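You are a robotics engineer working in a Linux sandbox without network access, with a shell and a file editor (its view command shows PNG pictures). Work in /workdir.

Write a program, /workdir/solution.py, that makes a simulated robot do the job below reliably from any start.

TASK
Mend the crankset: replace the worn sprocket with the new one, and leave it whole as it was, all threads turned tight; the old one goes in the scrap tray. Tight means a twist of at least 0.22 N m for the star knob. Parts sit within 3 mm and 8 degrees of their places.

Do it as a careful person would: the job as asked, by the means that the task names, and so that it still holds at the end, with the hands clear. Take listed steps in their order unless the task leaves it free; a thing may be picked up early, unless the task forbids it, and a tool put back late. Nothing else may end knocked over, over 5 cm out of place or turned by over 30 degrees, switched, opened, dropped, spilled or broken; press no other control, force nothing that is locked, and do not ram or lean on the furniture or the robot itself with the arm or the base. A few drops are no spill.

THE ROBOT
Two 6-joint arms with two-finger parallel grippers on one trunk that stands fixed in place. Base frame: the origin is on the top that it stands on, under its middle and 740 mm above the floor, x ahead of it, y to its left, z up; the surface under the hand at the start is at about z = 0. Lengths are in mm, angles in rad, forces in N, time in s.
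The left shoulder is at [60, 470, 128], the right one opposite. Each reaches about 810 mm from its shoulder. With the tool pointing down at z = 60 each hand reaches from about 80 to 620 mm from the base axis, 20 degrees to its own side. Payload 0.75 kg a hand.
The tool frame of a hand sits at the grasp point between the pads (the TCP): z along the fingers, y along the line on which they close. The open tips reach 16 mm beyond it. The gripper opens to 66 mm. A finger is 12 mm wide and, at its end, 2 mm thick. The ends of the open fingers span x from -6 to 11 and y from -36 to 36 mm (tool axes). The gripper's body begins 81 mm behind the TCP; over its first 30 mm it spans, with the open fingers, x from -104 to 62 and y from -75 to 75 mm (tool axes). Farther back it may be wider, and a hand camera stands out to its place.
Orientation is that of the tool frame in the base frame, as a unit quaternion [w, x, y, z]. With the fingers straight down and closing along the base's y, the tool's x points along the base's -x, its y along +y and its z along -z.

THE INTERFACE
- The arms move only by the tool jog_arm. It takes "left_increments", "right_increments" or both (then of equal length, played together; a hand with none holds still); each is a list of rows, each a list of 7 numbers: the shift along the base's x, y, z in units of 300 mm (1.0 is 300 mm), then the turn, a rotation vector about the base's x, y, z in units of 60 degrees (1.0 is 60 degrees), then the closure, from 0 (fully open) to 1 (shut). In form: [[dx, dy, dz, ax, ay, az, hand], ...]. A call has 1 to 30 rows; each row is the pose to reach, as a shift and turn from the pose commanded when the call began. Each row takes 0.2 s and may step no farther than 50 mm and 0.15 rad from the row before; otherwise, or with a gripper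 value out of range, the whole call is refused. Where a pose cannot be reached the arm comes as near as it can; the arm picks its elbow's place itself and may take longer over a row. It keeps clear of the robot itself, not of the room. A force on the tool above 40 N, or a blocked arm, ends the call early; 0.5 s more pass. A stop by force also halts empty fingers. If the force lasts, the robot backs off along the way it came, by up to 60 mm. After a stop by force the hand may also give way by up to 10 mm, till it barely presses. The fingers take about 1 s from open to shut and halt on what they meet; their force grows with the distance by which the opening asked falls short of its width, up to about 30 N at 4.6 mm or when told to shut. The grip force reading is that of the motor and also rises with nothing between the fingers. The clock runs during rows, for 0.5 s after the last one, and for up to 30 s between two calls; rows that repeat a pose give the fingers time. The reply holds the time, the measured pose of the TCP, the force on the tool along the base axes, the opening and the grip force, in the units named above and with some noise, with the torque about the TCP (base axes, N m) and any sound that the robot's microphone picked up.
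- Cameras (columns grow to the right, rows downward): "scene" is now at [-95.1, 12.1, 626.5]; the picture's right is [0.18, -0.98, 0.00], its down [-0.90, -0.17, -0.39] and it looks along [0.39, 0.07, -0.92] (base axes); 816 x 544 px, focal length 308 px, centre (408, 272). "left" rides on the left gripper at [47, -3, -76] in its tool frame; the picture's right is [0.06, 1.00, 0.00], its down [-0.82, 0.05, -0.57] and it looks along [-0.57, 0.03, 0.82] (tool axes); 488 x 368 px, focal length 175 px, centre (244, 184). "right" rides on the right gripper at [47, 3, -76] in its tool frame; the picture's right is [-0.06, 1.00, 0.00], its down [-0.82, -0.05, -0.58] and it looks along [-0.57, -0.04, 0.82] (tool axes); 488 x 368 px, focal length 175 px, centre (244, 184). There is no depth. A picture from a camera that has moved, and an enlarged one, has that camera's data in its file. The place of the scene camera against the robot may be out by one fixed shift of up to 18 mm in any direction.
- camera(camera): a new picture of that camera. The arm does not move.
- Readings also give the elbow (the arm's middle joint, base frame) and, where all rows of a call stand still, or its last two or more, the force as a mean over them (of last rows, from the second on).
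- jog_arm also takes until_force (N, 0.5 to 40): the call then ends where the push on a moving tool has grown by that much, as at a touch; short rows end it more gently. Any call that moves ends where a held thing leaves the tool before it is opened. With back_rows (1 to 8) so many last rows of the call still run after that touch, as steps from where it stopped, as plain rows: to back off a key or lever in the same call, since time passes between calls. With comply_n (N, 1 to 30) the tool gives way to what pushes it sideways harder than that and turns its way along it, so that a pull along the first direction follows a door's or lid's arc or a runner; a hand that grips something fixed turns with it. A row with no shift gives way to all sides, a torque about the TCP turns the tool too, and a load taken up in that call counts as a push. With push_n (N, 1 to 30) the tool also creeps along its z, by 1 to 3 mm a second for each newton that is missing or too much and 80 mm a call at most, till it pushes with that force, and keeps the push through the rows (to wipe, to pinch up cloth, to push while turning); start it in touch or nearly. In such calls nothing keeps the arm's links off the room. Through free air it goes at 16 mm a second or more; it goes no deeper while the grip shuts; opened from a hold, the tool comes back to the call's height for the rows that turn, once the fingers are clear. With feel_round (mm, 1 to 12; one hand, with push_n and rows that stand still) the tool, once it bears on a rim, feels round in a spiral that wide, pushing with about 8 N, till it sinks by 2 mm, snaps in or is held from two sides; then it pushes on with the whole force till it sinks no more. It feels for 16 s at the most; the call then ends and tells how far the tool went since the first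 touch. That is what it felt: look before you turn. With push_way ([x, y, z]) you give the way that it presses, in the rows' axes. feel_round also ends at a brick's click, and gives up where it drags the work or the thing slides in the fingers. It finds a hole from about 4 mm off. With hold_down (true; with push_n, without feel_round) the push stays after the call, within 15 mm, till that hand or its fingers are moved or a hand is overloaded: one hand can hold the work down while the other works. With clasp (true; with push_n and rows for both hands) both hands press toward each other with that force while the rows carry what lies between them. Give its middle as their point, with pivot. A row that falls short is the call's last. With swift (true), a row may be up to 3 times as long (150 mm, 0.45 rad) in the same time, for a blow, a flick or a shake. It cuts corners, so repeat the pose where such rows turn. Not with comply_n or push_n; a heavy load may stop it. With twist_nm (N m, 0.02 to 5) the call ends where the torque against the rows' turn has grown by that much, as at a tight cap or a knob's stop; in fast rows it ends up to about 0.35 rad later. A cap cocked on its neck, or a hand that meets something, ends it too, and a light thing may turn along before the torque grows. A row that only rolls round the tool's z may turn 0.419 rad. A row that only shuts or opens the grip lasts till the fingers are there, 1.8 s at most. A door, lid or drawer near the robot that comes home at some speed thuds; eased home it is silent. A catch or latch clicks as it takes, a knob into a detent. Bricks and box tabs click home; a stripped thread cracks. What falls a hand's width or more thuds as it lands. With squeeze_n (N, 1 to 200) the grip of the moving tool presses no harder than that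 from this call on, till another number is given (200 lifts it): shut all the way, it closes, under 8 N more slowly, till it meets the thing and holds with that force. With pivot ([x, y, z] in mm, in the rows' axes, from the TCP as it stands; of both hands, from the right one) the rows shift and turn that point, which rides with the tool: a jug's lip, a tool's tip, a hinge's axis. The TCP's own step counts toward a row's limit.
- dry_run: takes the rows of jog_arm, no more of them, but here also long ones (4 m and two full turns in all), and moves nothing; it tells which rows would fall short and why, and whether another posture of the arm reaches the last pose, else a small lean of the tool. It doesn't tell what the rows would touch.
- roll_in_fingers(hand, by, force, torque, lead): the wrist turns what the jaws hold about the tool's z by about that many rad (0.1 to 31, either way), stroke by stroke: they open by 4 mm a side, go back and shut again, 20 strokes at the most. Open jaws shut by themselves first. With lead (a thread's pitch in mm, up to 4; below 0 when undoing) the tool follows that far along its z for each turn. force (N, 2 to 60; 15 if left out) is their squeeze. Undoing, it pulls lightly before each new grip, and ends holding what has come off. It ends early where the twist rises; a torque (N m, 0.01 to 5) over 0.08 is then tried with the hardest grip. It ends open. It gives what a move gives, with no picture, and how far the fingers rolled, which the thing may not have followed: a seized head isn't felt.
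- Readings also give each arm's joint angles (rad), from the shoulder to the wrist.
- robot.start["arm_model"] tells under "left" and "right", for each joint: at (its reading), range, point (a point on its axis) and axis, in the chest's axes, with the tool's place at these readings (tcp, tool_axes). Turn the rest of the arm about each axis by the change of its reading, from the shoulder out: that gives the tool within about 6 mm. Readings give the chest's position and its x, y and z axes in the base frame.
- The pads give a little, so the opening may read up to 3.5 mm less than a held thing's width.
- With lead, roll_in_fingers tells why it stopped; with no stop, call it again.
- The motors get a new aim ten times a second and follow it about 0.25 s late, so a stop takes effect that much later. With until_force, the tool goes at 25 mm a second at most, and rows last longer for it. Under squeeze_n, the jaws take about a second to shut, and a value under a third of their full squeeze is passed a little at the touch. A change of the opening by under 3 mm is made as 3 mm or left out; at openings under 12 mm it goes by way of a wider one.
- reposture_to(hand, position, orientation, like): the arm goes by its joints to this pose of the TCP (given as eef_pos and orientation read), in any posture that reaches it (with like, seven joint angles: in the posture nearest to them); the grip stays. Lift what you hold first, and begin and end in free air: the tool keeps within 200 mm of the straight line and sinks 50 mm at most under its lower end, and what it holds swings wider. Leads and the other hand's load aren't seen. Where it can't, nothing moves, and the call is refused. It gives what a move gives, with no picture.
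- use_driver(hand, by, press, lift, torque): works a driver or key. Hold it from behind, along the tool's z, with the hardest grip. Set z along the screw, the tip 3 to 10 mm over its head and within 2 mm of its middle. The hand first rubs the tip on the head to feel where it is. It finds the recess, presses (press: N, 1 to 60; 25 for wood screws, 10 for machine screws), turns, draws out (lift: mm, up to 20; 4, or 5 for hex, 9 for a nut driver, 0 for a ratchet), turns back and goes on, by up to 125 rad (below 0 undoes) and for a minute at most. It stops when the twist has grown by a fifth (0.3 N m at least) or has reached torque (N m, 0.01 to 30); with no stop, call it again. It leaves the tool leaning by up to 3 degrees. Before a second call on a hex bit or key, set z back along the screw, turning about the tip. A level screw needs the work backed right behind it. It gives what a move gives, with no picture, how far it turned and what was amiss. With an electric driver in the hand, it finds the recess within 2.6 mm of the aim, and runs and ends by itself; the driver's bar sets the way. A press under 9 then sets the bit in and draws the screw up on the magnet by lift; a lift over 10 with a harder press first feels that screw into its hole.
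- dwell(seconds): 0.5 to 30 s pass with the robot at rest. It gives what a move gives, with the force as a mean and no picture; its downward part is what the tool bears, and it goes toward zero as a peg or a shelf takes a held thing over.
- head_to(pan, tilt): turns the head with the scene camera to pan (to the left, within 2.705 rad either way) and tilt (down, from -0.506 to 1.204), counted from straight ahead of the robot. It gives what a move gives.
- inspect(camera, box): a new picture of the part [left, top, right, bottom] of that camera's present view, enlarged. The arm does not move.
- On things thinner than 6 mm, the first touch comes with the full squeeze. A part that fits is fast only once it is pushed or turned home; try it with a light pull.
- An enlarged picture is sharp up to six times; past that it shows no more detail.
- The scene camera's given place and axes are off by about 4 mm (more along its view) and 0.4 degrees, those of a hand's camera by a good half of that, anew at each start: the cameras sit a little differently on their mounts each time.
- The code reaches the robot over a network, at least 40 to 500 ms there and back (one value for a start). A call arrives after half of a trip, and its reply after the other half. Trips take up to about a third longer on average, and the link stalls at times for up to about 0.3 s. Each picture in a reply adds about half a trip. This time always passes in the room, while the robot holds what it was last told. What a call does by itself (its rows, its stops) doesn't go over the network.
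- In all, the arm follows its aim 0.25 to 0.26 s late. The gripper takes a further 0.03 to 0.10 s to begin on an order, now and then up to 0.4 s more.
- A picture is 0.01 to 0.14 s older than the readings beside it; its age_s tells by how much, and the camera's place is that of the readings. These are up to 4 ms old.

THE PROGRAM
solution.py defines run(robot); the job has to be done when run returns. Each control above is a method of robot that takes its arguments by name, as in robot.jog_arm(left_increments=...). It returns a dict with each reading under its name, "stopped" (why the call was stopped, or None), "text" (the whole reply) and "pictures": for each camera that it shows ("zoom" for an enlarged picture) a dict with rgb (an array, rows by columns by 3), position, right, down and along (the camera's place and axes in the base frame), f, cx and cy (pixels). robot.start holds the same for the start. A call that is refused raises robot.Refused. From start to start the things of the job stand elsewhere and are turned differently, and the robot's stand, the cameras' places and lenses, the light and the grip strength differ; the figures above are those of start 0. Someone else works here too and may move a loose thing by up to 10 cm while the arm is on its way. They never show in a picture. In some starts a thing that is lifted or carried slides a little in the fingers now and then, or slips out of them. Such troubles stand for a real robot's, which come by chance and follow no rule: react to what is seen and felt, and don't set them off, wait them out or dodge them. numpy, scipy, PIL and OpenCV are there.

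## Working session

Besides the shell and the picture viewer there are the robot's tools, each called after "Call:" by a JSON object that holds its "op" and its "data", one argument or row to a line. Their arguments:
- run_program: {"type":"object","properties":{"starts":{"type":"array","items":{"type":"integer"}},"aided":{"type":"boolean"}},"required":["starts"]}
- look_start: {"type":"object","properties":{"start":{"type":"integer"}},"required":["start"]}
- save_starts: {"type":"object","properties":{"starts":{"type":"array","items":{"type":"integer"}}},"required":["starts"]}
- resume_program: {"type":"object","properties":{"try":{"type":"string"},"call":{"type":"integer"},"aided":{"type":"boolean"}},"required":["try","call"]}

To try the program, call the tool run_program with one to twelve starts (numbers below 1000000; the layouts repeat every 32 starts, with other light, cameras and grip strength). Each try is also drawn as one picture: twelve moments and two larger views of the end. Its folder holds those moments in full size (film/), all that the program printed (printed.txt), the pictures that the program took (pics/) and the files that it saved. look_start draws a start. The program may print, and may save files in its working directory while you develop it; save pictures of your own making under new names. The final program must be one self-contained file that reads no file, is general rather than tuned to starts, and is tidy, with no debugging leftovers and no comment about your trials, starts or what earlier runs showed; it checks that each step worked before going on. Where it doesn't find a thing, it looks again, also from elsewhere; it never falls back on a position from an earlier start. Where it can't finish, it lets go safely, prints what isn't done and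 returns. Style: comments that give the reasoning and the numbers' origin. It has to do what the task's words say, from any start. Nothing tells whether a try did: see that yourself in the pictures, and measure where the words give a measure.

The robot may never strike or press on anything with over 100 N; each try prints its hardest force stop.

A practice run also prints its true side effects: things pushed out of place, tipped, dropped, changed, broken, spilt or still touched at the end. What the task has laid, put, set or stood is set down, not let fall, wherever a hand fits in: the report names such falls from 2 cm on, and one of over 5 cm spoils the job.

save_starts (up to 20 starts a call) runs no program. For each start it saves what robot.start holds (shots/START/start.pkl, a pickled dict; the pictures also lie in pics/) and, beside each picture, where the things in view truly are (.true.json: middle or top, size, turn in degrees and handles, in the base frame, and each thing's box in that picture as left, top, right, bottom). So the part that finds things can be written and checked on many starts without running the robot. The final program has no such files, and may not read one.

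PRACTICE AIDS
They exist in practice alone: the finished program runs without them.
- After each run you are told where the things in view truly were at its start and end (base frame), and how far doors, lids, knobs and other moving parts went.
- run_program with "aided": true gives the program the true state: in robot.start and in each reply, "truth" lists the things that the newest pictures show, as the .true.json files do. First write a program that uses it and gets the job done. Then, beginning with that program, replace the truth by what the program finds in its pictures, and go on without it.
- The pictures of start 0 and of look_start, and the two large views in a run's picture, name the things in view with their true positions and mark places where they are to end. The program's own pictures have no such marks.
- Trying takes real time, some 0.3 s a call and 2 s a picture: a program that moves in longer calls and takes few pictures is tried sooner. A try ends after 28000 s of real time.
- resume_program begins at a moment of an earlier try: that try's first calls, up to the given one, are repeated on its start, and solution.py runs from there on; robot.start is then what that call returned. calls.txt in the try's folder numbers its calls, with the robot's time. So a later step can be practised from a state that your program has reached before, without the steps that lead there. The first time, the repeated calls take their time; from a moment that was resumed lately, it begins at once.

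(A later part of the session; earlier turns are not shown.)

View /workdir/runs/002_start1/pics/000_scene.png

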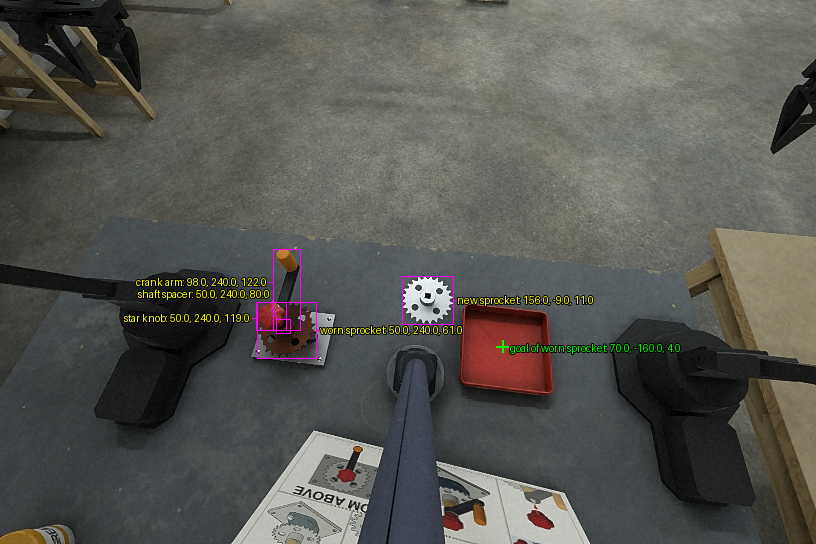

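```bash
cd /workdir; python3 -c "
import json,pickle
for s in list(range(36))+[64,65,66,67]:
    t=json.load(open(f'shots/{s}/pics/000_scene.true.json'))['things']
    d=pickle.load(open(f'shots/{s}/start.pkl','rb'))
    print(s,'head',d['head pan, tilt'],'L',d['left_eef_pos'],'R',d['right_eef_pos'],d['chest position'],d['arm_model']['left']['point'][1], d['pictures']['scene']['position'],d['pictures']['scene']['f'],d['pictures']['left']['f'])
    for x in t:
        if 'centre' in x: print('    ',x['name'],x['centre'],x['size'],x['yaw'],x['foot_top_z'])
"
```

```text
0 head [0.185, 1.166] L [300.3, 470.2, 325.5] R [300.7, -409.8, 323.2] [-0.1, 0.1, 128.1] [60.0, 470.0, 0.0] [-95.1  12.1 626.5] 308.4 174.8
     new sprocket [19.0, -202.0, 11.0] [102.0, 102.0, 21.0] -49.0 [0.0, 21.0]
     shaft spacer [150.0, -140.0, 80.0] [26.0, 26.0, 18.0] -90.0 [71.0, 89.0]
     crank arm [102.0, -140.0, 122.0] [124.0, 28.0, 66.0] -180.0 [89.0, 155.0]
     star knob [150.0, -140.0, 119.0] [42.0, 42.0, 28.0] -90.0 [105.0, 133.0]
     worn sprocket [150.0, -140.0, 61.0] [102.0, 102.0, 21.0] -90.0 [50.0, 71.0]
     sealed grease tub [520.0, -420.0, 30.0] [86.0, 86.0, 60.0] -103.0 [0.0, 60.0]
     scrap tray [130.0, 260.0, 16.0] [160.0, 150.0, 32.0] -90.0 [0.0, 32.0]
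1 head [0.115, 1.121] L [319.6, 484.8, 326.4] R [299.9, -469.6, 325.6] [-0.3, 0.1, 128.1] [60.0, 470.0, 0.0] [-90.4   8.  629.5] 323.2 174.8
     new sprocket [156.0, -9.0, 11.0] [102.0, 102.0, 21.0] 86.0 [0.0, 21.0]
     shaft spacer [50.0, 240.0, 80.0] [26.0, 26.0, 18.0] 90.0 [71.0, 89.0]
     crank arm [98.0, 240.0, 122.0] [124.0, 28.0, 66.0] 0.0 [89.0, 155.0]
     star knob [50.0, 240.0, 119.0] [42.0, 42.0, 28.0] 90.0 [105.0, 133.0]
     worn sprocket [50.0, 240.0, 61.0] [102.0, 102.0, 21.0] 90.0 [50.0, 71.0]
2 head [0.41, 1.201] L [318.3, 332.5, 313.4] R [300.1, -469.9, 325.2] [-0.0, -0.0, 128.0] [60.0, 470.0, 0.0] [-102.4   25.1  624.2] 307.9 174.8
     new sprocket [154.0, 80.0, 11.0] [102.0, 102.0, 21.0] -145.0 [0.0, 21.0]
     shaft spacer [50.0, 240.0, 80.0] [26.0, 26.0, 18.0] 90.0 [71.0, 89.0]
     crank arm [98.0, 240.0, 122.0] [124.0, 28.0, 66.0] 0.0 [89.0, 155.0]
     star knob [50.0, 240.0, 119.0] [42.0, 42.0, 28.0] 90.0 [105.0, 133.0]
     worn sprocket [50.0, 240.0, 61.0] [102.0, 102.0, 21.0] 90.0 [50.0, 71.0]
3 head [0.333, 1.201] L [354.7, 380.1, 284.0] R [300.0, -469.9, 325.7] [0.1, 0.1, 127.9] [60.0, 470.0, 0.0] [-100.5   20.5  624.2] 338.2 174.8
     new sprocket [186.0, 177.0, 11.0] [102.0, 102.0, 21.0] -108.0 [0.0, 21.0]
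     shaft spacer [50.0, 240.0, 80.0] [26.0, 26.0, 18.0] 90.0 [71.0, 89.0]
     crank arm [98.0, 240.0, 122.0] [124.0, 28.0, 66.0] 0.0 [89.0, 155.0]
     star knob [50.0, 240.0, 119.0] [42.0, 42.0, 28.0] 90.0 [105.0, 133.0]
     worn sprocket [50.0, 240.0, 61.0] [102.0, 102.0, 21.0] 90.0 [50.0, 71.0]
4 head [0.073, 1.04] L [356.4, 435.6, 326.9] R [299.8, -470.1, 325.4] [0.1, -0.1, 128.1] [60.0, 470.0, 0.0] [-83.4   5.5 635.4] 325.5 174.8
     new sprocket [165.0, 46.0, 11.0] [102.0, 102.0, 21.0] -145.0 [0.0, 21.0]
     shaft spacer [100.0, 190.0, 80.0] [26.0, 26.0, 18.0] 90.0 [71.0, 89.0]
     crank arm [148.0, 190.0, 122.0] [124.0, 28.0, 66.0] 0.0 [89.0, 155.0]
     star knob [100.0, 190.0, 119.0] [42.0, 42.0, 28.0] 90.0 [105.0, 133.0]
     worn sprocket [100.0, 190.0, 61.0] [102.0, 102.0, 21.0] 90.0 [50.0, 71.0]
     scrap tray [120.0, -210.0, 16.0] [160.0, 150.0, 32.0] 90.0 [0.0, 32.0]
5 head [0.0, 1.183] L [262.6, 378.1, 359.0] R [300.1, -470.0, 325.8] [0.1, -0.1, 127.7] [60.0, 470.0, 0.0] [-95.6  -0.  625.3] 374.6 174.8
     new sprocket [194.0, 68.0, 11.0] [102.0, 102.0, 21.0] 98.0 [0.0, 21.0]
     shaft spacer [100.0, 240.0, 80.0] [26.0, 26.0, 18.0] 90.0 [71.0, 89.0]
     crank arm [148.0, 240.0, 122.0] [124.0, 28.0, 66.0] 0.0 [89.0, 155.0]
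     star knob [100.0, 240.0, 119.0] [42.0, 42.0, 28.0] 90.0 [105.0, 133.0]
     worn sprocket [100.0, 240.0, 61.0] [102.0, 102.0, 21.0] 90.0 [50.0, 71.0]
6 head [0.136, 1.185] L [321.2, 474.3, 284.5] R [299.9, -469.9, 325.4] [-0.0, -0.0, 127.9] [60.0, 470.0, 0.0] [-96.4   8.7 625.2] 417.6 174.8
     new sprocket [152.0, 24.0, 11.0] [102.0, 102.0, 21.0] 152.0 [0.0, 21.0]
     shaft spacer [100.0, 190.0, 80.0] [26.0, 26.0, 18.0] 90.0 [71.0, 89.0]
     crank arm [148.0, 190.0, 122.0] [124.0, 28.0, 66.0] 0.0 [89.0, 155.0]
     star knob [100.0, 190.0, 119.0] [42.0, 42.0, 28.0] 90.0 [105.0, 133.0]
     worn sprocket [100.0, 190.0, 61.0] [102.0, 102.0, 21.0] 90.0 [50.0, 71.0]
     scrap tray [120.0, -210.0, 16.0] [160.0, 150.0, 32.0] 90.0 [0.0, 32.0]
7 head [-0.229, 1.148] L [279.5, 218.6, 313.2] R [299.9, -470.0, 325.3] [0.2, 0.2, 127.9] [60.0, 470.0, 0.0] [-94.2 -15.4 627.6] 313.8 174.8
     new sprocket [230.0, 0.0, 11.0] [102.0, 102.0, 21.0] -85.0 [0.0, 21.0]
     shaft spacer [100.0, 140.0, 80.0] [26.0, 26.0, 18.0] 90.0 [71.0, 89.0]
     crank arm [148.0, 140.0, 122.0] [124.0, 28.0, 66.0] 0.0 [89.0, 155.0]
     star knob [100.0, 140.0, 119.0] [42.0, 42.0, 28.0] 90.0 [105.0, 133.0]
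     worn sprocket [100.0, 140.0, 61.0] [102.0, 102.0, 21.0] 90.0 [50.0, 71.0]
     scrap tray [120.0, -260.0, 16.0] [160.0, 150.0, 32.0] 90.0 [0.0, 32.0]
8 head [-0.384, 1.159] L [300.5, 470.2, 325.2] R [265.1, -324.7, 359.6] [0.1, 0.1, 128.1] [60.0, 470.0, 0.0] [-98.2 -24.9 626.8] 384.7 174.8
     new sprocket [149.0, -34.0, 11.0] [102.0, 102.0, 21.0] -82.0 [0.0, 21.0]
     shaft spacer [150.0, -240.0, 80.0] [26.0, 26.0, 18.0] -90.0 [71.0, 89.0]
     crank arm [102.0, -240.0, 122.0] [124.0, 28.0, 66.0] -180.0 [89.0, 155.0]
     star knob [150.0, -240.0, 119.0] [42.0, 42.0, 28.0] -90.0 [105.0, 133.0]
     worn sprocket [150.0, -240.0, 61.0] [102.0, 102.0, 21.0] -90.0 [50.0, 71.0]
9 head [0.007, 1.201] L [332.5, 427.7, 284.1] R [300.3, -469.7, 325.1] [-0.2, 0.0, 127.9] [60.0, 470.0, 0.0] [-9.710e+01  5.000e-01  6.243e+02] 420.5 174.8
     new sprocket [154.0, 240.0, 11.0] [102.0, 102.0, 21.0] -67.0 [0.0, 21.0]
     shaft spacer [0.0, 190.0, 80.0] [26.0, 26.0, 18.0] 90.0 [71.0, 89.0]
     crank arm [48.0, 190.0, 122.0] [124.0, 28.0, 66.0] 0.0 [89.0, 155.0]
     star knob [0.0, 190.0, 119.0] [42.0, 42.0, 28.0] 90.0 [105.0, 133.0]
     worn sprocket [0.0, 190.0, 61.0] [102.0, 102.0, 21.0] 90.0 [50.0, 71.0]
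10 head [0.049, 1.14] L [347.6, 380.5, 283.9] R [300.2, -469.7, 325.3] [0.0, 0.0, 128.1] [60.0, 470.0, 0.0] [-91.6   3.3 628.3] 313.3 174.8
     new sprocket [159.0, 72.0, 11.0] [102.0, 102.0, 21.0] 16.0 [0.0, 21.0]
     shaft spacer [50.0, 240.0, 80.0] [26.0, 26.0, 18.0] 90.0 [71.0, 89.0]
     crank arm [98.0, 240.0, 122.0] [124.0, 28.0, 66.0] 0.0 [89.0, 155.0]
     star knob [50.0, 240.0, 119.0] [42.0, 42.0, 28.0] 90.0 [105.0, 133.0]
     worn sprocket [50.0, 240.0, 61.0] [102.0, 102.0, 21.0] 90.0 [50.0, 71.0]
11 head [-0.305, 1.201] L [280.3, 311.8, 363.4] R [300.1, -469.7, 325.5] [0.0, 0.1, 128.1] [60.0, 470.0, 0.0] [-100.   -18.9  624.3] 367.9 174.8
     new sprocket [256.0, 109.0, 11.0] [102.0, 102.0, 21.0] -153.0 [0.0, 21.0]
     shaft spacer [100.0, 190.0, 80.0] [26.0, 26.0, 18.0] 90.0 [71.0, 89.0]
     crank arm [148.0, 190.0, 122.0] [124.0, 28.0, 66.0] 0.0 [89.0, 155.0]
     star knob [100.0, 190.0, 119.0] [42.0, 42.0, 28.0] 90.0 [105.0, 133.0]
     worn sprocket [100.0, 190.0, 61.0] [102.0, 102.0, 21.0] 90.0 [50.0, 71.0]
     scrap tray [120.0, -210.0, 16.0] [160.0, 150.0, 32.0] 90.0 [0.0, 32.0]
12 head [-0.408, 1.065] L [396.8, 469.6, 279.7] R [287.7, -304.4, 283.6] [0.2, -0.0, 128.0] [60.0, 470.0, 0.0] [-91.3 -29.7 633.6] 354.5 174.8
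     new sprocket [210.0, -30.0, 11.0] [102.0, 102.0, 21.0] -37.0 [0.0, 21.0]
     shaft spacer [150.0, -240.0, 80.0] [26.0, 26.0, 18.0] -90.0 [71.0, 89.0]
     crank arm [102.0, -240.0, 122.0] [124.0, 28.0, 66.0] -180.0 [89.0, 155.0]
     star knob [150.0, -240.0, 119.0] [42.0, 42.0, 28.0] -90.0 [105.0, 133.0]
     worn sprocket [150.0, -240.0, 61.0] [102.0, 102.0, 21.0] -90.0 [50.0, 71.0]
     leaflet [439.0, -108.0, 133.0] [420.0, 193.0, 265.0] -99.0 [0.0, 265.0]
     sealed grease tub [520.0, -520.0, 30.0] [86.0, 86.0, 60.0] -103.0 [0.0, 60.0]
13 head [-0.222, 1.201] L [362.2, 385.2, 318.2] R [299.9, -470.2, 325.8] [0.0, -0.1, 128.0] [60.0, 470.0, 0.0] [-98.6 -13.8 624.2] 314.1 174.8
     new sprocket [192.0, 0.0, 11.0] [102.0, 102.0, 21.0] -111.0 [0.0, 21.0]
     shaft spacer [100.0, 190.0, 80.0] [26.0, 26.0, 18.0] 90.0 [71.0, 89.0]
     crank arm [148.0, 190.0, 122.0] [124.0, 28.0, 66.0] 0.0 [89.0, 155.0]
     star knob [100.0, 190.0, 119.0] [42.0, 42.0, 28.0] 90.0 [105.0, 133.0]
     worn sprocket [100.0, 190.0, 61.0] [102.0, 102.0, 21.0] 90.0 [50.0, 71.0]
     scrap tray [120.0, -210.0, 16.0] [160.0, 150.0, 32.0] 90.0 [0.0, 32.0]
14 head [-0.129, 1.201] L [298.8, 362.9, 283.7] R [300.1, -469.8, 326.1] [-0.2, 0.2, 128.0] [60.0, 470.0, 0.0] [-97.7  -8.2 624.2] 390.1 174.8
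     new sprocket [133.0, 122.0, 11.0] [102.0, 102.0, 21.0] -93.0 [0.0, 21.0]
     shaft spacer [0.0, 240.0, 80.0] [26.0, 26.0, 18.0] 90.0 [71.0, 89.0]
     crank arm [48.0, 240.0, 122.0] [124.0, 28.0, 66.0] 0.0 [89.0, 155.0]
     star knob [0.0, 240.0, 119.0] [42.0, 42.0, 28.0] 90.0 [105.0, 133.0]
     worn sprocket [0.0, 240.0, 61.0] [102.0, 102.0, 21.0] 90.0 [50.0, 71.0]
15 head [-0.005, 1.201] L [396.4, 469.8, 280.2] R [391.1, -443.1, 284.4] [0.1, -0.0, 127.9] [60.0, 470.0, 0.0] [-9.710e+01 -3.000e-01  6.243e+02] 389.3 174.8
     new sprocket [23.0, -168.0, 11.0] [102.0, 102.0, 21.0] -89.0 [0.0, 21.0]
     shaft spacer [150.0, -240.0, 80.0] [26.0, 26.0, 18.0] -90.0 [71.0, 89.0]
     crank arm [102.0, -240.0, 122.0] [124.0, 28.0, 66.0] -180.0 [89.0, 155.0]
     star knob [150.0, -240.0, 119.0] [42.0, 42.0, 28.0] -90.0 [105.0, 133.0]
     worn sprocket [150.0, -240.0, 61.0] [102.0, 102.0, 21.0] -90.0 [50.0, 71.0]
     sealed grease tub [520.0, -520.0, 30.0] [86.0, 86.0, 60.0] -103.0 [0.0, 60.0]
16 head [-0.075, 0.977] L [286.9, 390.7, 336.8] R [300.0, -470.0, 325.2] [-0.0, 0.1, 128.0] [60.0, 470.0, 0.0] [-78.4  -6.1 640.4] 307.3 174.8
     new sprocket [207.0, 100.0, 11.0] [102.0, 102.0, 21.0] -23.0 [0.0, 21.0]
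     shaft spacer [100.0, 190.0, 80.0] [26.0, 26.0, 18.0] 90.0 [71.0, 89.0]
     crank arm [148.0, 190.0, 122.0] [124.0, 28.0, 66.0] 0.0 [89.0, 155.0]
     star knob [100.0, 190.0, 119.0] [42.0, 42.0, 28.0] 90.0 [105.0, 133.0]
     worn sprocket [100.0, 190.0, 61.0] [102.0, 102.0, 21.0] 90.0 [50.0, 71.0]
     scrap tray [120.0, -210.0, 16.0] [160.0, 150.0, 32.0] 90.0 [0.0, 32.0]
17 head [-0.377, 1.199] L [300.2, 470.5, 325.8] R [288.4, -365.4, 346.3] [0.0, -0.1, 128.0] [60.0, 470.0, 0.0] [-101.4  -23.3  624.4] 361.3 174.8
     new sprocket [139.0, -41.0, 11.0] [102.0, 102.0, 21.0] -119.0 [0.0, 21.0]
     shaft spacer [150.0, -240.0, 80.0] [26.0, 26.0, 18.0] -90.0 [71.0, 89.0]
     crank arm [102.0, -240.0, 122.0] [124.0, 28.0, 66.0] -180.0 [89.0, 155.0]
     star knob [150.0, -240.0, 119.0] [42.0, 42.0, 28.0] -90.0 [105.0, 133.0]
     worn sprocket [150.0, -240.0, 61.0] [102.0, 102.0, 21.0] -90.0 [50.0, 71.0]
     leaflet [428.0, -170.0, 133.0] [420.0, 193.0, 265.0] -91.0 [0.0, 265.0]
     sealed grease tub [520.0, -520.0, 30.0] [86.0, 86.0, 60.0] -103.0 [0.0, 60.0]
18 head [-0.185, 1.201] L [305.3, 392.9, 346.4] R [300.3, -469.6, 324.8] [0.1, 0.1, 128.0] [60.0, 470.0, 0.0] [-98.2 -11.6 624.2] 335.9 174.8
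     new sprocket [162.0, 35.0, 11.0] [102.0, 102.0, 21.0] 159.0 [0.0, 21.0]
     shaft spacer [50.0, 240.0, 80.0] [26.0, 26.0, 18.0] 90.0 [71.0, 89.0]
     crank arm [98.0, 240.0, 122.0] [124.0, 28.0, 66.0] 0.0 [89.0, 155.0]
     star knob [50.0, 240.0, 119.0] [42.0, 42.0, 28.0] 90.0 [105.0, 133.0]
     worn sprocket [50.0, 240.0, 61.0] [102.0, 102.0, 21.0] 90.0 [50.0, 71.0]
19 head [0.037, 1.098] L [288.9, 372.7, 284.1] R [300.4, -470.0, 325.2] [-0.0, 0.1, 127.9] [60.0, 470.0, 0.0] [-88.    2.6 631.2] 344.6 174.8
     new sprocket [189.0, 8.0, 11.0] [102.0, 102.0, 21.0] -146.0 [0.0, 21.0]
     shaft spacer [50.0, 240.0, 80.0] [26.0, 26.0, 18.0] 90.0 [71.0, 89.0]
     crank arm [98.0, 240.0, 122.0] [124.0, 28.0, 66.0] 0.0 [89.0, 155.0]
     star knob [50.0, 240.0, 119.0] [42.0, 42.0, 28.0] 90.0 [105.0, 133.0]
     worn sprocket [50.0, 240.0, 61.0] [102.0, 102.0, 21.0] 90.0 [50.0, 71.0]
20 head [0.33, 0.927] L [295.9, 297.0, 318.4] R [299.8, -469.7, 325.8] [0.1, 0.2, 128.1] [60.0, 470.0, 0.0] [-79.1  27.6 644.6] 352.2 174.8
     new sprocket [270.0, 16.0, 11.0] [102.0, 102.0, 21.0] -78.0 [0.0, 21.0]
     shaft spacer [150.0, 140.0, 80.0] [26.0, 26.0, 18.0] 90.0 [71.0, 89.0]
     crank arm [198.0, 140.0, 122.0] [124.0, 28.0, 66.0] 0.0 [89.0, 155.0]
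     star knob [150.0, 140.0, 119.0] [42.0, 42.0, 28.0] 90.0 [105.0, 133.0]
     worn sprocket [150.0, 140.0, 61.0] [102.0, 102.0, 21.0] 90.0 [50.0, 71.0]
21 head [0.014, 1.201] L [396.9, 470.7, 306.2] R [352.6, -403.8, 310.8] [-0.1, -0.1, 128.0] [60.0, 470.0, 0.0] [-97.1   0.9 624.3] 344.9 174.8
     new sprocket [14.0, -177.0, 11.0] [102.0, 102.0, 21.0] -138.0 [0.0, 21.0]
     shaft spacer [150.0, -140.0, 80.0] [26.0, 26.0, 18.0] -90.0 [71.0, 89.0]
     crank arm [102.0, -140.0, 122.0] [124.0, 28.0, 66.0] -180.0 [89.0, 155.0]
     star knob [150.0, -140.0, 119.0] [42.0, 42.0, 28.0] -90.0 [105.0, 133.0]
     worn sprocket [150.0, -140.0, 61.0] [102.0, 102.0, 21.0] -90.0 [50.0, 71.0]
     sealed grease tub [520.0, -420.0, 30.0] [86.0, 86.0, 60.0] -103.0 [0.0, 60.0]
22 head [-0.197, 1.201] L [312.8, 348.0, 341.2] R [300.2, -470.3, 325.3] [-0.0, 0.0, 128.1] [60.0, 470.0, 0.0] [-98.4 -12.2 624.3] 388.4 174.8
     new sprocket [175.0, 262.0, 11.0] [102.0, 102.0, 21.0] 28.0 [0.0, 21.0]
     shaft spacer [50.0, 140.0, 80.0] [26.0, 26.0, 18.0] 90.0 [71.0, 89.0]
     crank arm [98.0, 140.0, 122.0] [124.0, 28.0, 66.0] 0.0 [89.0, 155.0]
     star knob [50.0, 140.0, 119.0] [42.0, 42.0, 28.0] 90.0 [105.0, 133.0]
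     worn sprocket [50.0, 140.0, 61.0] [102.0, 102.0, 21.0] 90.0 [50.0, 71.0]
     scrap tray [70.0, -260.0, 16.0] [160.0, 150.0, 32.0] 90.0 [0.0, 32.0]
23 head [0.124, 1.201] L [282.3, 309.3, 311.4] R [300.6, -470.0, 325.3] [-0.1, -0.0, 128.0] [60.0, 470.0, 0.0] [-97.6   7.8 624.2] 363.4 174.8
     new sprocket [199.0, 68.0, 11.0] [102.0, 102.0, 21.0] 108.0 [0.0, 21.0]
     shaft spacer [50.0, 240.0, 80.0] [26.0, 26.0, 18.0] 90.0 [71.0, 89.0]
     crank arm [98.0, 240.0, 122.0] [124.0, 28.0, 66.0] 0.0 [89.0, 155.0]
     star knob [50.0, 240.0, 119.0] [42.0, 42.0, 28.0] 90.0 [105.0, 133.0]
     worn sprocket [50.0, 240.0, 61.0] [102.0, 102.0, 21.0] 90.0 [50.0, 71.0]
24 head [-0.194, 1.201] L [368.9, 400.1, 314.1] R [300.1, -469.8, 325.8] [0.1, -0.2, 127.9] [60.0, 470.0, 0.0] [-98.3 -12.1 624.2] 345.4 174.8
     new sprocket [121.0, 117.0, 11.0] [102.0, 102.0, 21.0] -93.0 [0.0, 21.0]
     shaft spacer [0.0, 240.0, 80.0] [26.0, 26.0, 18.0] 90.0 [71.0, 89.0]
     crank arm [48.0, 240.0, 122.0] [124.0, 28.0, 66.0] 0.0 [89.0, 155.0]
     star knob [0.0, 240.0, 119.0] [42.0, 42.0, 28.0] 90.0 [105.0, 133.0]
     worn sprocket [0.0, 240.0, 61.0] [102.0, 102.0, 21.0] 90.0 [50.0, 71.0]
25 head [-0.099, 1.201] L [301.6, 450.3, 283.6] R [300.2, -470.1, 325.0] [-0.1, -0.3, 128.0] [60.0, 470.0, 0.0] [-97.4  -6.3 624.3] 382.2 174.8
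     new sprocket [138.0, 18.0, 11.0] [102.0, 102.0, 21.0] 79.0 [0.0, 21.0]
     shaft spacer [0.0, 190.0, 80.0] [26.0, 26.0, 18.0] 90.0 [71.0, 89.0]
     crank arm [48.0, 190.0, 122.0] [124.0, 28.0, 66.0] 0.0 [89.0, 155.0]
     star knob [0.0, 190.0, 119.0] [42.0, 42.0, 28.0] 90.0 [105.0, 133.0]
     worn sprocket [0.0, 190.0, 61.0] [102.0, 102.0, 21.0] 90.0 [50.0, 71.0]
26 head [0.045, 1.178] L [235.6, 346.2, 379.9] R [300.0, -470.1, 325.3] [0.0, 0.0, 127.9] [60.0, 470.0, 0.0] [-95.2   3.  625.7] 334.4 174.8
     new sprocket [141.0, 72.0, 11.0] [102.0, 102.0, 21.0] 4.0 [0.0, 21.0]
     shaft spacer [50.0, 240.0, 80.0] [26.0, 26.0, 18.0] 90.0 [71.0, 89.0]
     crank arm [98.0, 240.0, 122.0] [124.0, 28.0, 66.0] 0.0 [89.0, 155.0]
     star knob [50.0, 240.0, 119.0] [42.0, 42.0, 28.0] 90.0 [105.0, 133.0]
     worn sprocket [50.0, 240.0, 61.0] [102.0, 102.0, 21.0] 90.0 [50.0, 71.0]
27 head [-0.101, 1.201] L [307.8, 381.1, 349.4] R [300.0, -469.9, 325.4] [0.2, -0.0, 127.9] [60.0, 470.0, 0.0] [-97.5  -6.3 624.2] 380.2 174.8
     new sprocket [146.0, 124.0, 11.0] [102.0, 102.0, 21.0] -66.0 [0.0, 21.0]
     shaft spacer [0.0, 140.0, 80.0] [26.0, 26.0, 18.0] 90.0 [71.0, 89.0]
     crank arm [48.0, 140.0, 122.0] [124.0, 28.0, 66.0] 0.0 [89.0, 155.0]
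     star knob [0.0, 140.0, 119.0] [42.0, 42.0, 28.0] 90.0 [105.0, 133.0]
     worn sprocket [0.0, 140.0, 61.0] [102.0, 102.0, 21.0] 90.0 [50.0, 71.0]
28 head [0.164, 1.08] L [317.0, 486.9, 284.1] R [299.9, -470.1, 325.0] [-0.1, 0.1, 128.0] [60.0, 470.0, 0.0] [-87.5  11.9 632.5] 365.9 174.8
     new sprocket [133.0, 59.0, 11.0] [102.0, 102.0, 21.0] 43.0 [0.0, 21.0]
     shaft spacer [50.0, 190.0, 80.0] [26.0, 26.0, 18.0] 90.0 [71.0, 89.0]
     crank arm [98.0, 190.0, 122.0] [124.0, 28.0, 66.0] 0.0 [89.0, 155.0]
     star knob [50.0, 190.0, 119.0] [42.0, 42.0, 28.0] 90.0 [105.0, 133.0]
     worn sprocket [50.0, 190.0, 61.0] [102.0, 102.0, 21.0] 90.0 [50.0, 71.0]
29 head [0.112, 1.07] L [296.2, 387.3, 284.4] R [300.0, -469.7, 325.4] [0.1, -0.1, 127.8] [60.0, 470.0, 0.0] [-86.1   8.3 633.1] 382.4 174.8
     new sprocket [172.0, 66.0, 11.0] [102.0, 102.0, 21.0] 40.0 [0.0, 21.0]
     shaft spacer [150.0, 240.0, 80.0] [26.0, 26.0, 18.0] 90.0 [71.0, 89.0]
     crank arm [198.0, 240.0, 122.0] [124.0, 28.0, 66.0] 0.0 [89.0, 155.0]
     star knob [150.0, 240.0, 119.0] [42.0, 42.0, 28.0] 90.0 [105.0, 133.0]
     worn sprocket [150.0, 240.0, 61.0] [102.0, 102.0, 21.0] 90.0 [50.0, 71.0]
30 head [0.044, 1.169] L [396.3, 470.8, 280.0] R [285.9, -386.4, 284.1] [-0.0, -0.1, 127.9] [60.0, 470.0, 0.0] [-94.4   2.9 626.2] 423.6 174.8
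     new sprocket [-1.0, -170.0, 11.0] [102.0, 102.0, 21.0] 96.0 [0.0, 21.0]
     shaft spacer [150.0, -240.0, 80.0] [26.0, 26.0, 18.0] -90.0 [71.0, 89.0]
     crank arm [102.0, -240.0, 122.0] [124.0, 28.0, 66.0] -180.0 [89.0, 155.0]
     star knob [150.0, -240.0, 119.0] [42.0, 42.0, 28.0] -90.0 [105.0, 133.0]
     worn sprocket [150.0, -240.0, 61.0] [102.0, 102.0, 21.0] -90.0 [50.0, 71.0]
     sealed grease tub [520.0, -520.0, 30.0] [86.0, 86.0, 60.0] -103.0 [0.0, 60.0]
     leaflet [371.0, 2.0, 133.0] [420.0, 193.0, 265.0] -106.0 [0.0, 265.0]
31 head [-0.182, 1.126] L [349.3, 367.7, 283.9] R [300.0, -469.7, 325.7] [-0.2, 0.1, 128.1] [60.0, 470.0, 0.0] [-91.5 -12.7 629.2] 354.1 174.8
     new sprocket [193.0, 118.0, 11.0] [102.0, 102.0, 21.0] 150.0 [0.0, 21.0]
     shaft spacer [50.0, 240.0, 80.0] [26.0, 26.0, 18.0] 90.0 [71.0, 89.0]
     crank arm [98.0, 240.0, 122.0] [124.0, 28.0, 66.0] 0.0 [89.0, 155.0]
     star knob [50.0, 240.0, 119.0] [42.0, 42.0, 28.0] 90.0 [105.0, 133.0]
     worn sprocket [50.0, 240.0, 61.0] [102.0, 102.0, 21.0] 90.0 [50.0, 71.0]
32 head [0.133, 1.173] L [300.2, 470.6, 325.6] R [273.0, -423.2, 361.0] [-0.1, 0.2, 127.9] [60.0, 470.0, 0.0] [-95.2   8.7 626. ] 422.2 174.8
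     new sprocket [19.0, -202.0, 11.0] [102.0, 102.0, 21.0] -49.0 [0.0, 21.0]
     shaft spacer [150.0, -140.0, 80.0] [26.0, 26.0, 18.0] -90.0 [71.0, 89.0]
     crank arm [102.0, -140.0, 122.0] [124.0, 28.0, 66.0] -180.0 [89.0, 155.0]
     star knob [150.0, -140.0, 119.0] [42.0, 42.0, 28.0] -90.0 [105.0, 133.0]
     worn sprocket [150.0, -140.0, 61.0] [102.0, 102.0, 21.0] -90.0 [50.0, 71.0]
     sealed grease tub [520.0, -420.0, 30.0] [86.0, 86.0, 60.0] -103.0 [0.0, 60.0]
     scrap tray [130.0, 260.0, 16.0] [160.0, 150.0, 32.0] -90.0 [0.0, 32.0]
33 head [0.084, 1.201] L [280.8, 365.4, 283.7] R [299.8, -469.7, 325.6] [-0.0, -0.2, 128.1] [60.0, 470.0, 0.0] [-97.4   5.3 624.2] 384.2 174.8
     new sprocket [156.0, -9.0, 11.0] [102.0, 102.0, 21.0] 86.0 [0.0, 21.0]
     shaft spacer [50.0, 240.0, 80.0] [26.0, 26.0, 18.0] 90.0 [71.0, 89.0]
     crank arm [98.0, 240.0, 122.0] [124.0, 28.0, 66.0] 0.0 [89.0, 155.0]
     star knob [50.0, 240.0, 119.0] [42.0, 42.0, 28.0] 90.0 [105.0, 133.0]
     worn sprocket [50.0, 240.0, 61.0] [102.0, 102.0, 21.0] 90.0 [50.0, 71.0]
34 head [-0.096, 1.105] L [285.3, 436.9, 330.1] R [299.9, -469.7, 325.1] [-0.0, -0.1, 127.9] [60.0, 470.0, 0.0] [-88.9  -6.8 630.6] 384.4 174.8
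     new sprocket [154.0, 80.0, 11.0] [102.0, 102.0, 21.0] -145.0 [0.0, 21.0]
     shaft spacer [50.0, 240.0, 80.0] [26.0, 26.0, 18.0] 90.0 [71.0, 89.0]
     crank arm [98.0, 240.0, 122.0] [124.0, 28.0, 66.0] 0.0 [89.0, 155.0]
     star knob [50.0, 240.0, 119.0] [42.0, 42.0, 28.0] 90.0 [105.0, 133.0]
     worn sprocket [50.0, 240.0, 61.0] [102.0, 102.0, 21.0] 90.0 [50.0, 71.0]
35 head [0.0, 1.096] L [240.9, 342.9, 375.6] R [299.6, -470.0, 325.6] [0.1, 0.1, 128.1] [60.0, 470.0, 0.0] [-87.8  -0.  631.2] 404.1 174.8
     new sprocket [186.0, 177.0, 11.0] [102.0, 102.0, 21.0] -108.0 [0.0, 21.0]
     shaft spacer [50.0, 240.0, 80.0] [26.0, 26.0, 18.0] 90.0 [71.0, 89.0]
     crank arm [98.0, 240.0, 122.0] [124.0, 28.0, 66.0] 0.0 [89.0, 155.0]
     star knob [50.0, 240.0, 119.0] [42.0, 42.0, 28.0] 90.0 [105.0, 133.0]
     worn sprocket [50.0, 240.0, 61.0] [102.0, 102.0, 21.0] 90.0 [50.0, 71.0]
64 head [-0.005, 1.201] L [300.3, 470.6, 325.5] R [284.7, -307.4, 332.4] [-0.0, 0.0, 128.1] [60.0, 470.0, 0.0] [-9.710e+01 -4.000e-01  6.242e+02] 328.7 174.8
     new sprocket [19.0, -202.0, 11.0] [102.0, 102.0, 21.0] -49.0 [0.0, 21.0]
     crank arm [102.0, -140.0, 122.0] [124.0, 28.0, 66.0] -180.0 [89.0, 155.0]
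     star knob [150.0, -140.0, 119.0] [42.0, 42.0, 28.0] -90.0 [105.0, 133.0]
     worn sprocket [150.0, -140.0, 61.0] [102.0, 102.0, 21.0] -90.0 [50.0, 71.0]
     leaflet [407.0, -20.0, 133.0] [420.0, 193.0, 265.0] -79.0 [0.0, 265.0]
     sealed grease tub [520.0, -420.0, 30.0] [86.0, 86.0, 60.0] -103.0 [0.0, 60.0]
     scrap tray [130.0, 260.0, 16.0] [160.0, 150.0, 32.0] -90.0 [0.0, 32.0]
65 head [-0.042, 1.117] L [344.8, 487.6, 305.9] R [299.9, -469.8, 325.5] [0.1, 0.1, 127.9] [60.0, 470.0, 0.0] [-89.7  -3.  629.8] 391.4 174.8
     new sprocket [156.0, -9.0, 11.0] [102.0, 102.0, 21.0] 86.0 [0.0, 21.0]
     shaft spacer [50.0, 240.0, 80.0] [26.0, 26.0, 18.0] 90.0 [71.0, 89.0]
     crank arm [98.0, 240.0, 122.0] [124.0, 28.0, 66.0] 0.0 [89.0, 155.0]
     star knob [50.0, 240.0, 119.0] [42.0, 42.0, 28.0] 90.0 [105.0, 133.0]
     worn sprocket [50.0, 240.0, 61.0] [102.0, 102.0, 21.0] 90.0 [50.0, 71.0]
66 head [0.241, 1.201] L [290.7, 301.5, 330.2] R [300.0, -469.9, 325.1] [-0.0, 0.0, 128.0] [60.0, 470.0, 0.0] [-98.9  15.1 624.3] 344.5 174.8
     new sprocket [154.0, 80.0, 11.0] [102.0, 102.0, 21.0] -145.0 [0.0, 21.0]
     shaft spacer [50.0, 240.0, 80.0] [26.0, 26.0, 18.0] 90.0 [71.0, 89.0]
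     crank arm [98.0, 240.0, 122.0] [124.0, 28.0, 66.0] 0.0 [89.0, 155.0]
     star knob [50.0, 240.0, 119.0] [42.0, 42.0, 28.0] 90.0 [105.0, 133.0]
     worn sprocket [50.0, 240.0, 61.0] [102.0, 102.0, 21.0] 90.0 [50.0, 71.0]
67 head [-0.115, 1.201] L [351.9, 446.8, 284.0] R [299.9, -469.8, 325.8] [-0.1, 0.2, 128.0] [60.0, 470.0, 0.0] [-97.5  -7.2 624.3] 336.6 174.8
     new sprocket [186.0, 177.0, 11.0] [102.0, 102.0, 21.0] -108.0 [0.0, 21.0]
     shaft spacer [50.0, 240.0, 80.0] [26.0, 26.0, 18.0] 90.0 [71.0, 89.0]
     crank arm [98.0, 240.0, 122.0] [124.0, 28.0, 66.0] 0.0 [89.0, 155.0]
     star knob [50.0, 240.0, 119.0] [42.0, 42.0, 28.0] 90.0 [105.0, 133.0]
     worn sprocket [50.0, 240.0, 61.0] [102.0, 102.0, 21.0] 90.0 [50.0, 71.0]
```

```bash
cd /workdir; mkdir -p dev; cat > dev/mont.py <<'E'
import sys,cv2,numpy as np
def mont(ims,cols,scale=1.0,labels=None):
    out=[]
    h=max(i.shape[0] for i in ims); w=max(i.shape[1] for i in ims)
    for k,i in enumerate(ims):
        if i.ndim==2: i=cv2.cvtColor(i,cv2.COLOR_GRAY2BGR)
        c=np.zeros((h,w,3),np.uint8); c[:i.shape[0],:i.shape[1]]=i
        c=cv2.resize(c,None,fx=scale,fy=scale,interpolation=cv2.INTER_AREA if scale<1 else cv2.INTER_CUBIC)
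        if labels: cv2.putText(c,str(labels[k]),(4,16),0,0.5,(0,255,255),1)
        out.append(c)
    while len(out)%cols: out.append(np.zeros_like(out[0]))
    return np.vstack([np.hstack(out[i:i+cols]) for i in range(0,len(out),cols)])
if __name__=='__main__':
    o,cols,sc=sys.argv[1],int(sys.argv[2]),float(sys.argv[3])
    fs=sys.argv[4:]
    cv2.imwrite(o,mont([cv2.imread(f) for f in fs],cols,sc,[f[-24:] for f in fs]))
E
python3 dev/mont.py dev/m.png 3 0.65 $(for s in 2 3 4 7 8 9 12 15 20 22 27 30; do echo shots/$s/pics/000_scene.png; done)
python3 -c "
import cv2
i=cv2.imread('shots/0/pics/000_scene.png')
cv2.imwrite('dev/a.png',cv2.resize(i[50:400,350:620],None,fx=3.5,fy=3.5,interpolation=cv2.INTER_CUBIC))"
```

```text
(no output)
```

View /workdir/dev/m.png

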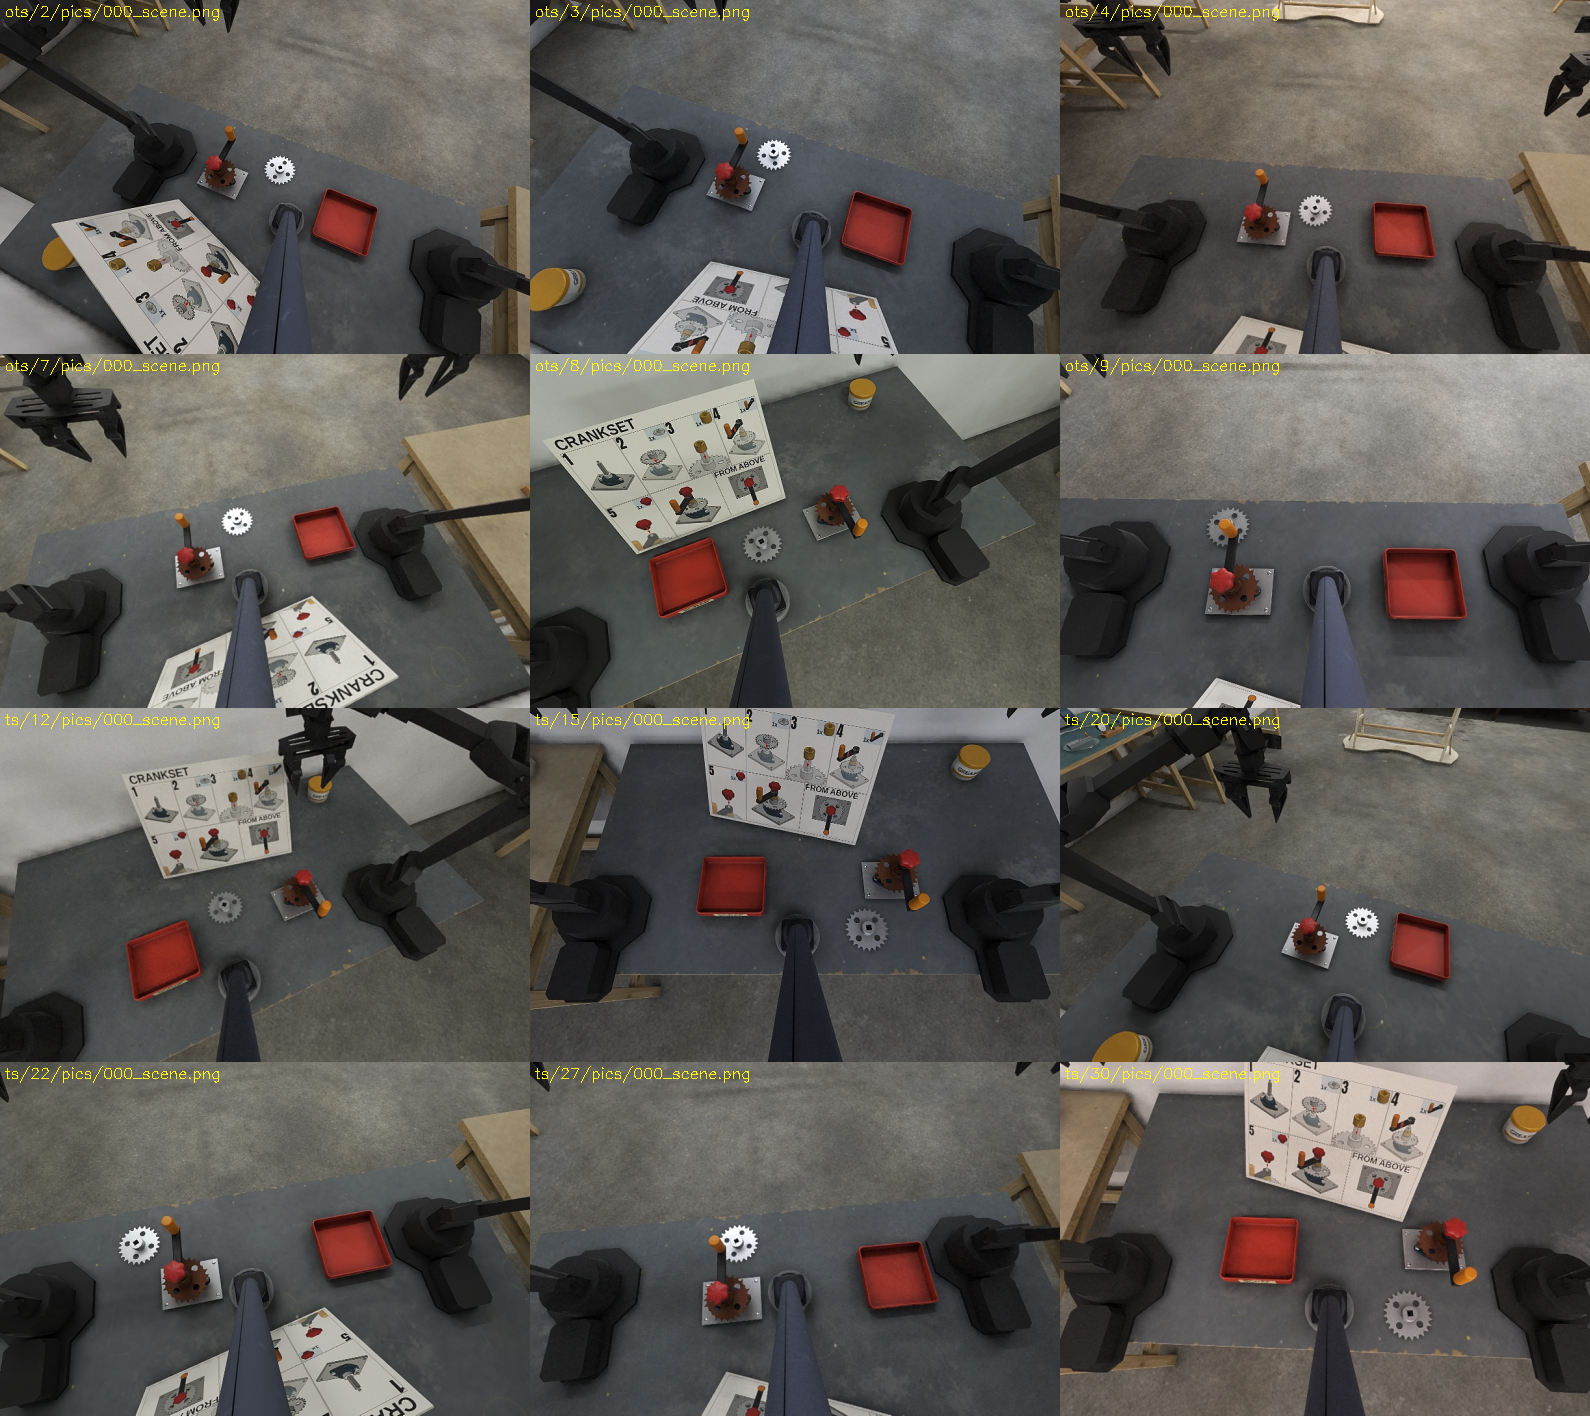

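View /workdir/dev/a.png

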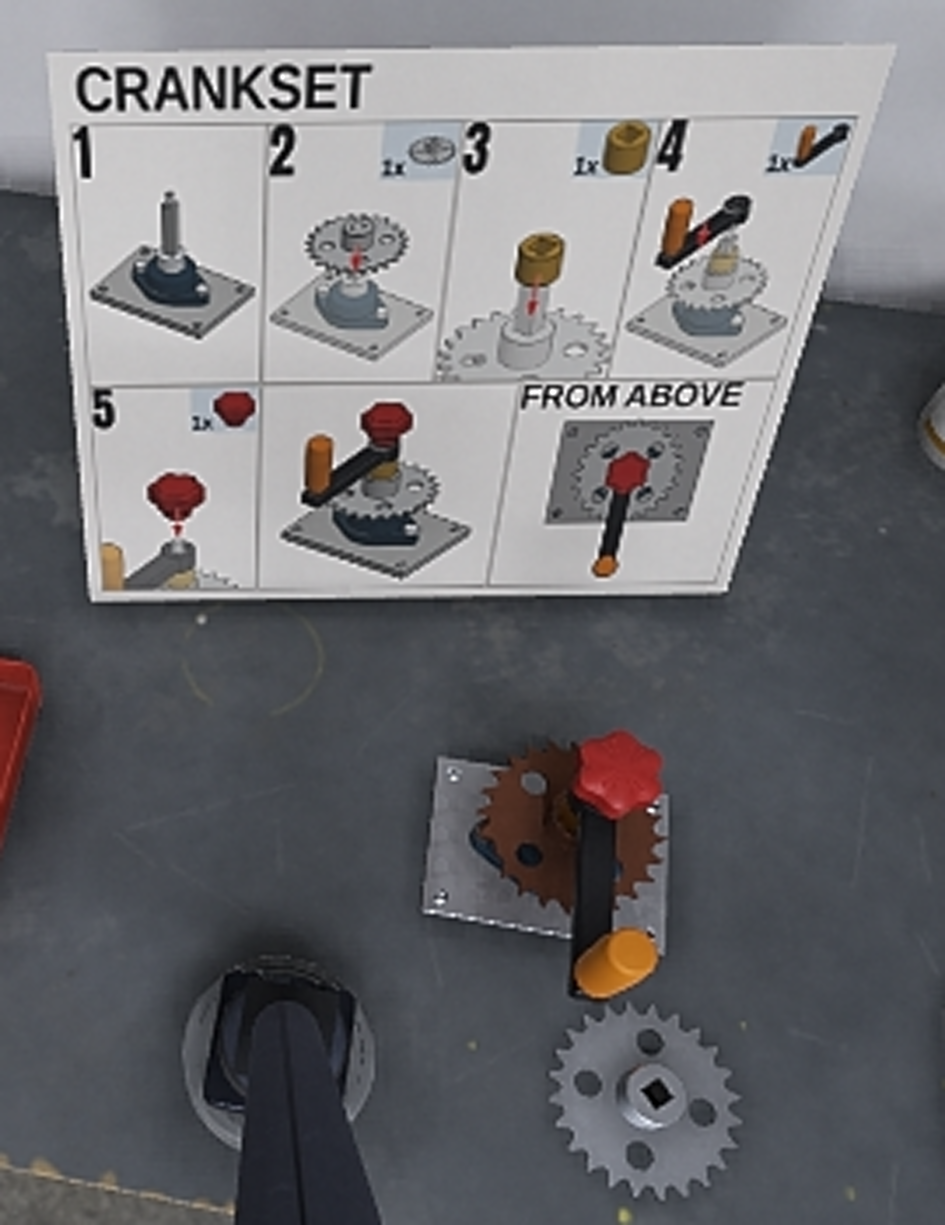

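```bash
cd /workdir; cat > solution.py <<'E'
import numpy as np, pickle
def run(robot):
    out=[]
    for box in ([365,80,500,170],[470,80,605,170],[370,145,505,235],[465,145,600,235],[450,250,586,340],[470,320,606,410],[505,340,565,385]):
        r=robot.inspect(camera='scene',box=box)
        print(r['text'])
        print({k:{a:(b if a!='rgb' else b.shape) for a,b in v.items()} for k,v in r['pictures'].items()})
    r=robot.dry_run(right_increments=[[-0.5,0.9,-0.5,0,0,0,0]])
    print(r)
    r=robot.jog_arm(right_increments=[[0,0,-0.05,0,0,0,0]])
    print(r['text'], r['pictures'].keys())
    print([k for k in r])
    r=robot.dwell(seconds=0.5)
    print(r['text'], r['pictures'].keys())
    r=robot.head_to(pan=-0.4,tilt=1.1)
    print(r['text'], r['pictures'].keys())
    r=robot.camera(camera='right')
    print(r['text'], r['pictures'].keys())
    r=robot.inspect(camera='right',box=[160,100,330,230])
    print(r['text'], r['pictures'].keys())
    print({k:{a:(b if a!='rgb' else b.shape) for a,b in v.items()} for k,v in r['pictures'].items()})
E
```

```text
(no output)
```

Call:
{"op": "run_program", "data": {
  "starts": [0],
  "aided": true
}}

```text
start 0: the program ran to its end; ended at 7 s after 13 calls; force stops 0; side effects: none; picture: runs/004_start0/film.png
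truly, at the start (base frame, mm): new sprocket middle [19.0, -202.0, 11.0], turned -49.0 degrees; shaft spacer middle [150.0, -140.0, 80.0], turned -90.0 degrees; crank arm middle [102.0, -140.0, 122.0], turned -180.0 degrees; star knob middle [150.0, -140.0, 119.0], turned -90.0 degrees; worn sprocket middle [150.0, -140.0, 61.0], turned -90.0 degrees; scrap tray top [130.0, 260.0, 4.0], turned -90.0 degrees; sealed grease tub middle [520.0, -420.0, 30.0], turned -103.0 degrees; scrap tray middle [130.0, 260.0, 16.0], turned -90.0 degrees
truly, at the end (base frame, mm): new sprocket middle [19.0, -202.0, 11.0], turned -49.0 degrees; crank arm middle [102.0, -140.0, 122.0], turned -180.0 degrees; star knob middle [150.0, -140.0, 119.0], turned -90.0 degrees; worn sprocket middle [150.0, -140.0, 61.0], turned -90.0 degrees; scrap tray top [130.0, 260.0, 4.0], turned -90.0 degrees; sealed grease tub middle [520.0, -420.0, 30.0], turned -103.0 degrees; scrap tray middle [130.0, 260.0, 16.0], turned -90.0 degrees
[0.0, 0.0, 1.0]]
head pan, tilt: [0.185, 1.166] dict_keys([])
['stopped', 'text', 'time_s', 'left_eef_pos', 'left_orientation', 'left_wrist_force', 'left_wrist_torque', 'left_finger_gap', 'left_finger_force', 'left_joint angles', 'left_elbow', 'right_eef_pos', 'right_orientation', 'right_wrist_force', 'right_wrist_torque', 'right_finger_gap', 'right_finger_force', 'right_joint angles', 'right_elbow', "right joints allow a turn about the tool's z of", 'chest position', 'chest axes', 'head pan, tilt', 'truth', 'pictures']
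time_s: 5.0
left_eef_pos: [300.5, 470.1, 325.5]
left_orientation: [-0.004, 0.0, 1.0, -0.001]
left_wrist_force: [-0.2, 1.4, -1.4]
left_mean force: [-0.03, 0.42, -0.69]
left_wrist_torque: [-0.08, -0.15, -0.03]
left_finger_gap: 66.0
left_finger_force: 0.1
left_joint angles: [-0.002, -0.337, 0.0, 1.587, 0.002, 1.899, -0.003]
left_elbow: [17.1, 470.0, 431.0]
right_eef_pos: [302.6, -409.5, 307.0]
right_orientation: [-0.011, 0.001, 1.0, -0.002]
right_wrist_force: [6.3, 1.6, 6.0]
right_mean force: [6.19, 1.48, 5.68]
right_wrist_torque: [-0.04, 0.2, 0.02]
right_finger_gap: 66.0
right_finger_force: 0.1
right_joint angles: [0.244, -0.314, 0.0, 1.632, 0.0, 1.845, 0.244]
right_elbow: [24.9, -479.0, 432.2]
chest position: [-0.1, 0.1, 128.1]
chest axes: [[1.0, 0.0, 0.0], [0.0, 1.0, 0.0], [0.0, 0.0, 1.0]]
head pan, tilt: [0.185, 1.166] dict_keys([])
time_s: 6.6
left_eef_pos: [300.5, 470.1, 325.5]
left_orientation: [-0.004, 0.0, 1.0, -0.001]
left_wrist_force: [-0.1, 1.4, -0.4]
left_wrist_torque: [-0.08, -0.17, -0.03]
left_finger_gap: 66.0
left_finger_force: 0.0
left_joint angles: [-0.002, -0.337, 0.0, 1.587, 0.002, 1.899, -0.003]
left_elbow: [17.1, 470.0, 431.0]
right_eef_pos: [302.6, -409.5, 307.0]
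right_orientation: [-0.011, 0.001, 1.0, -0.002]
right_wrist_force: [6.6, 1.8, 5.2]
right_wrist_torque: [-0.04, 0.19, 0.02]
right_finger_gap: 66.0
right_finger_force: 0.0
right_joint angles: [0.244, -0.314, 0.0, 1.632, 0.0, 1.845, 0.244]
right_elbow: [24.9, -479.0, 432.2]
chest position: [-0.1, 0.1, 128.1]
chest axes: [[1.0, 0.0, 0.0], [0.0, 1.0, 0.0], [0.0, 0.0, 1.0]]
head pan, tilt: [-0.4, 1.1] dict_keys([])
taken dict_keys(['right'])
2.83 times; it has an f, cx and cy of its own dict_keys(['zoom'])
{'zoom': {'position': array([ 257.9, -405.7,  384.8]), 'right': array([ 0.0604,  0.9981, -0.0063]), 'down': array([ 0.8288, -0.0466,  0.5577]), 'along': array([ 0.5564, -0.0388, -0.83  ]), 'f': 494.8, 'cx': 241.2, 'cy': 237.8, 'age_s': 0.109, 'rgb': (368, 488, 3)}}
```

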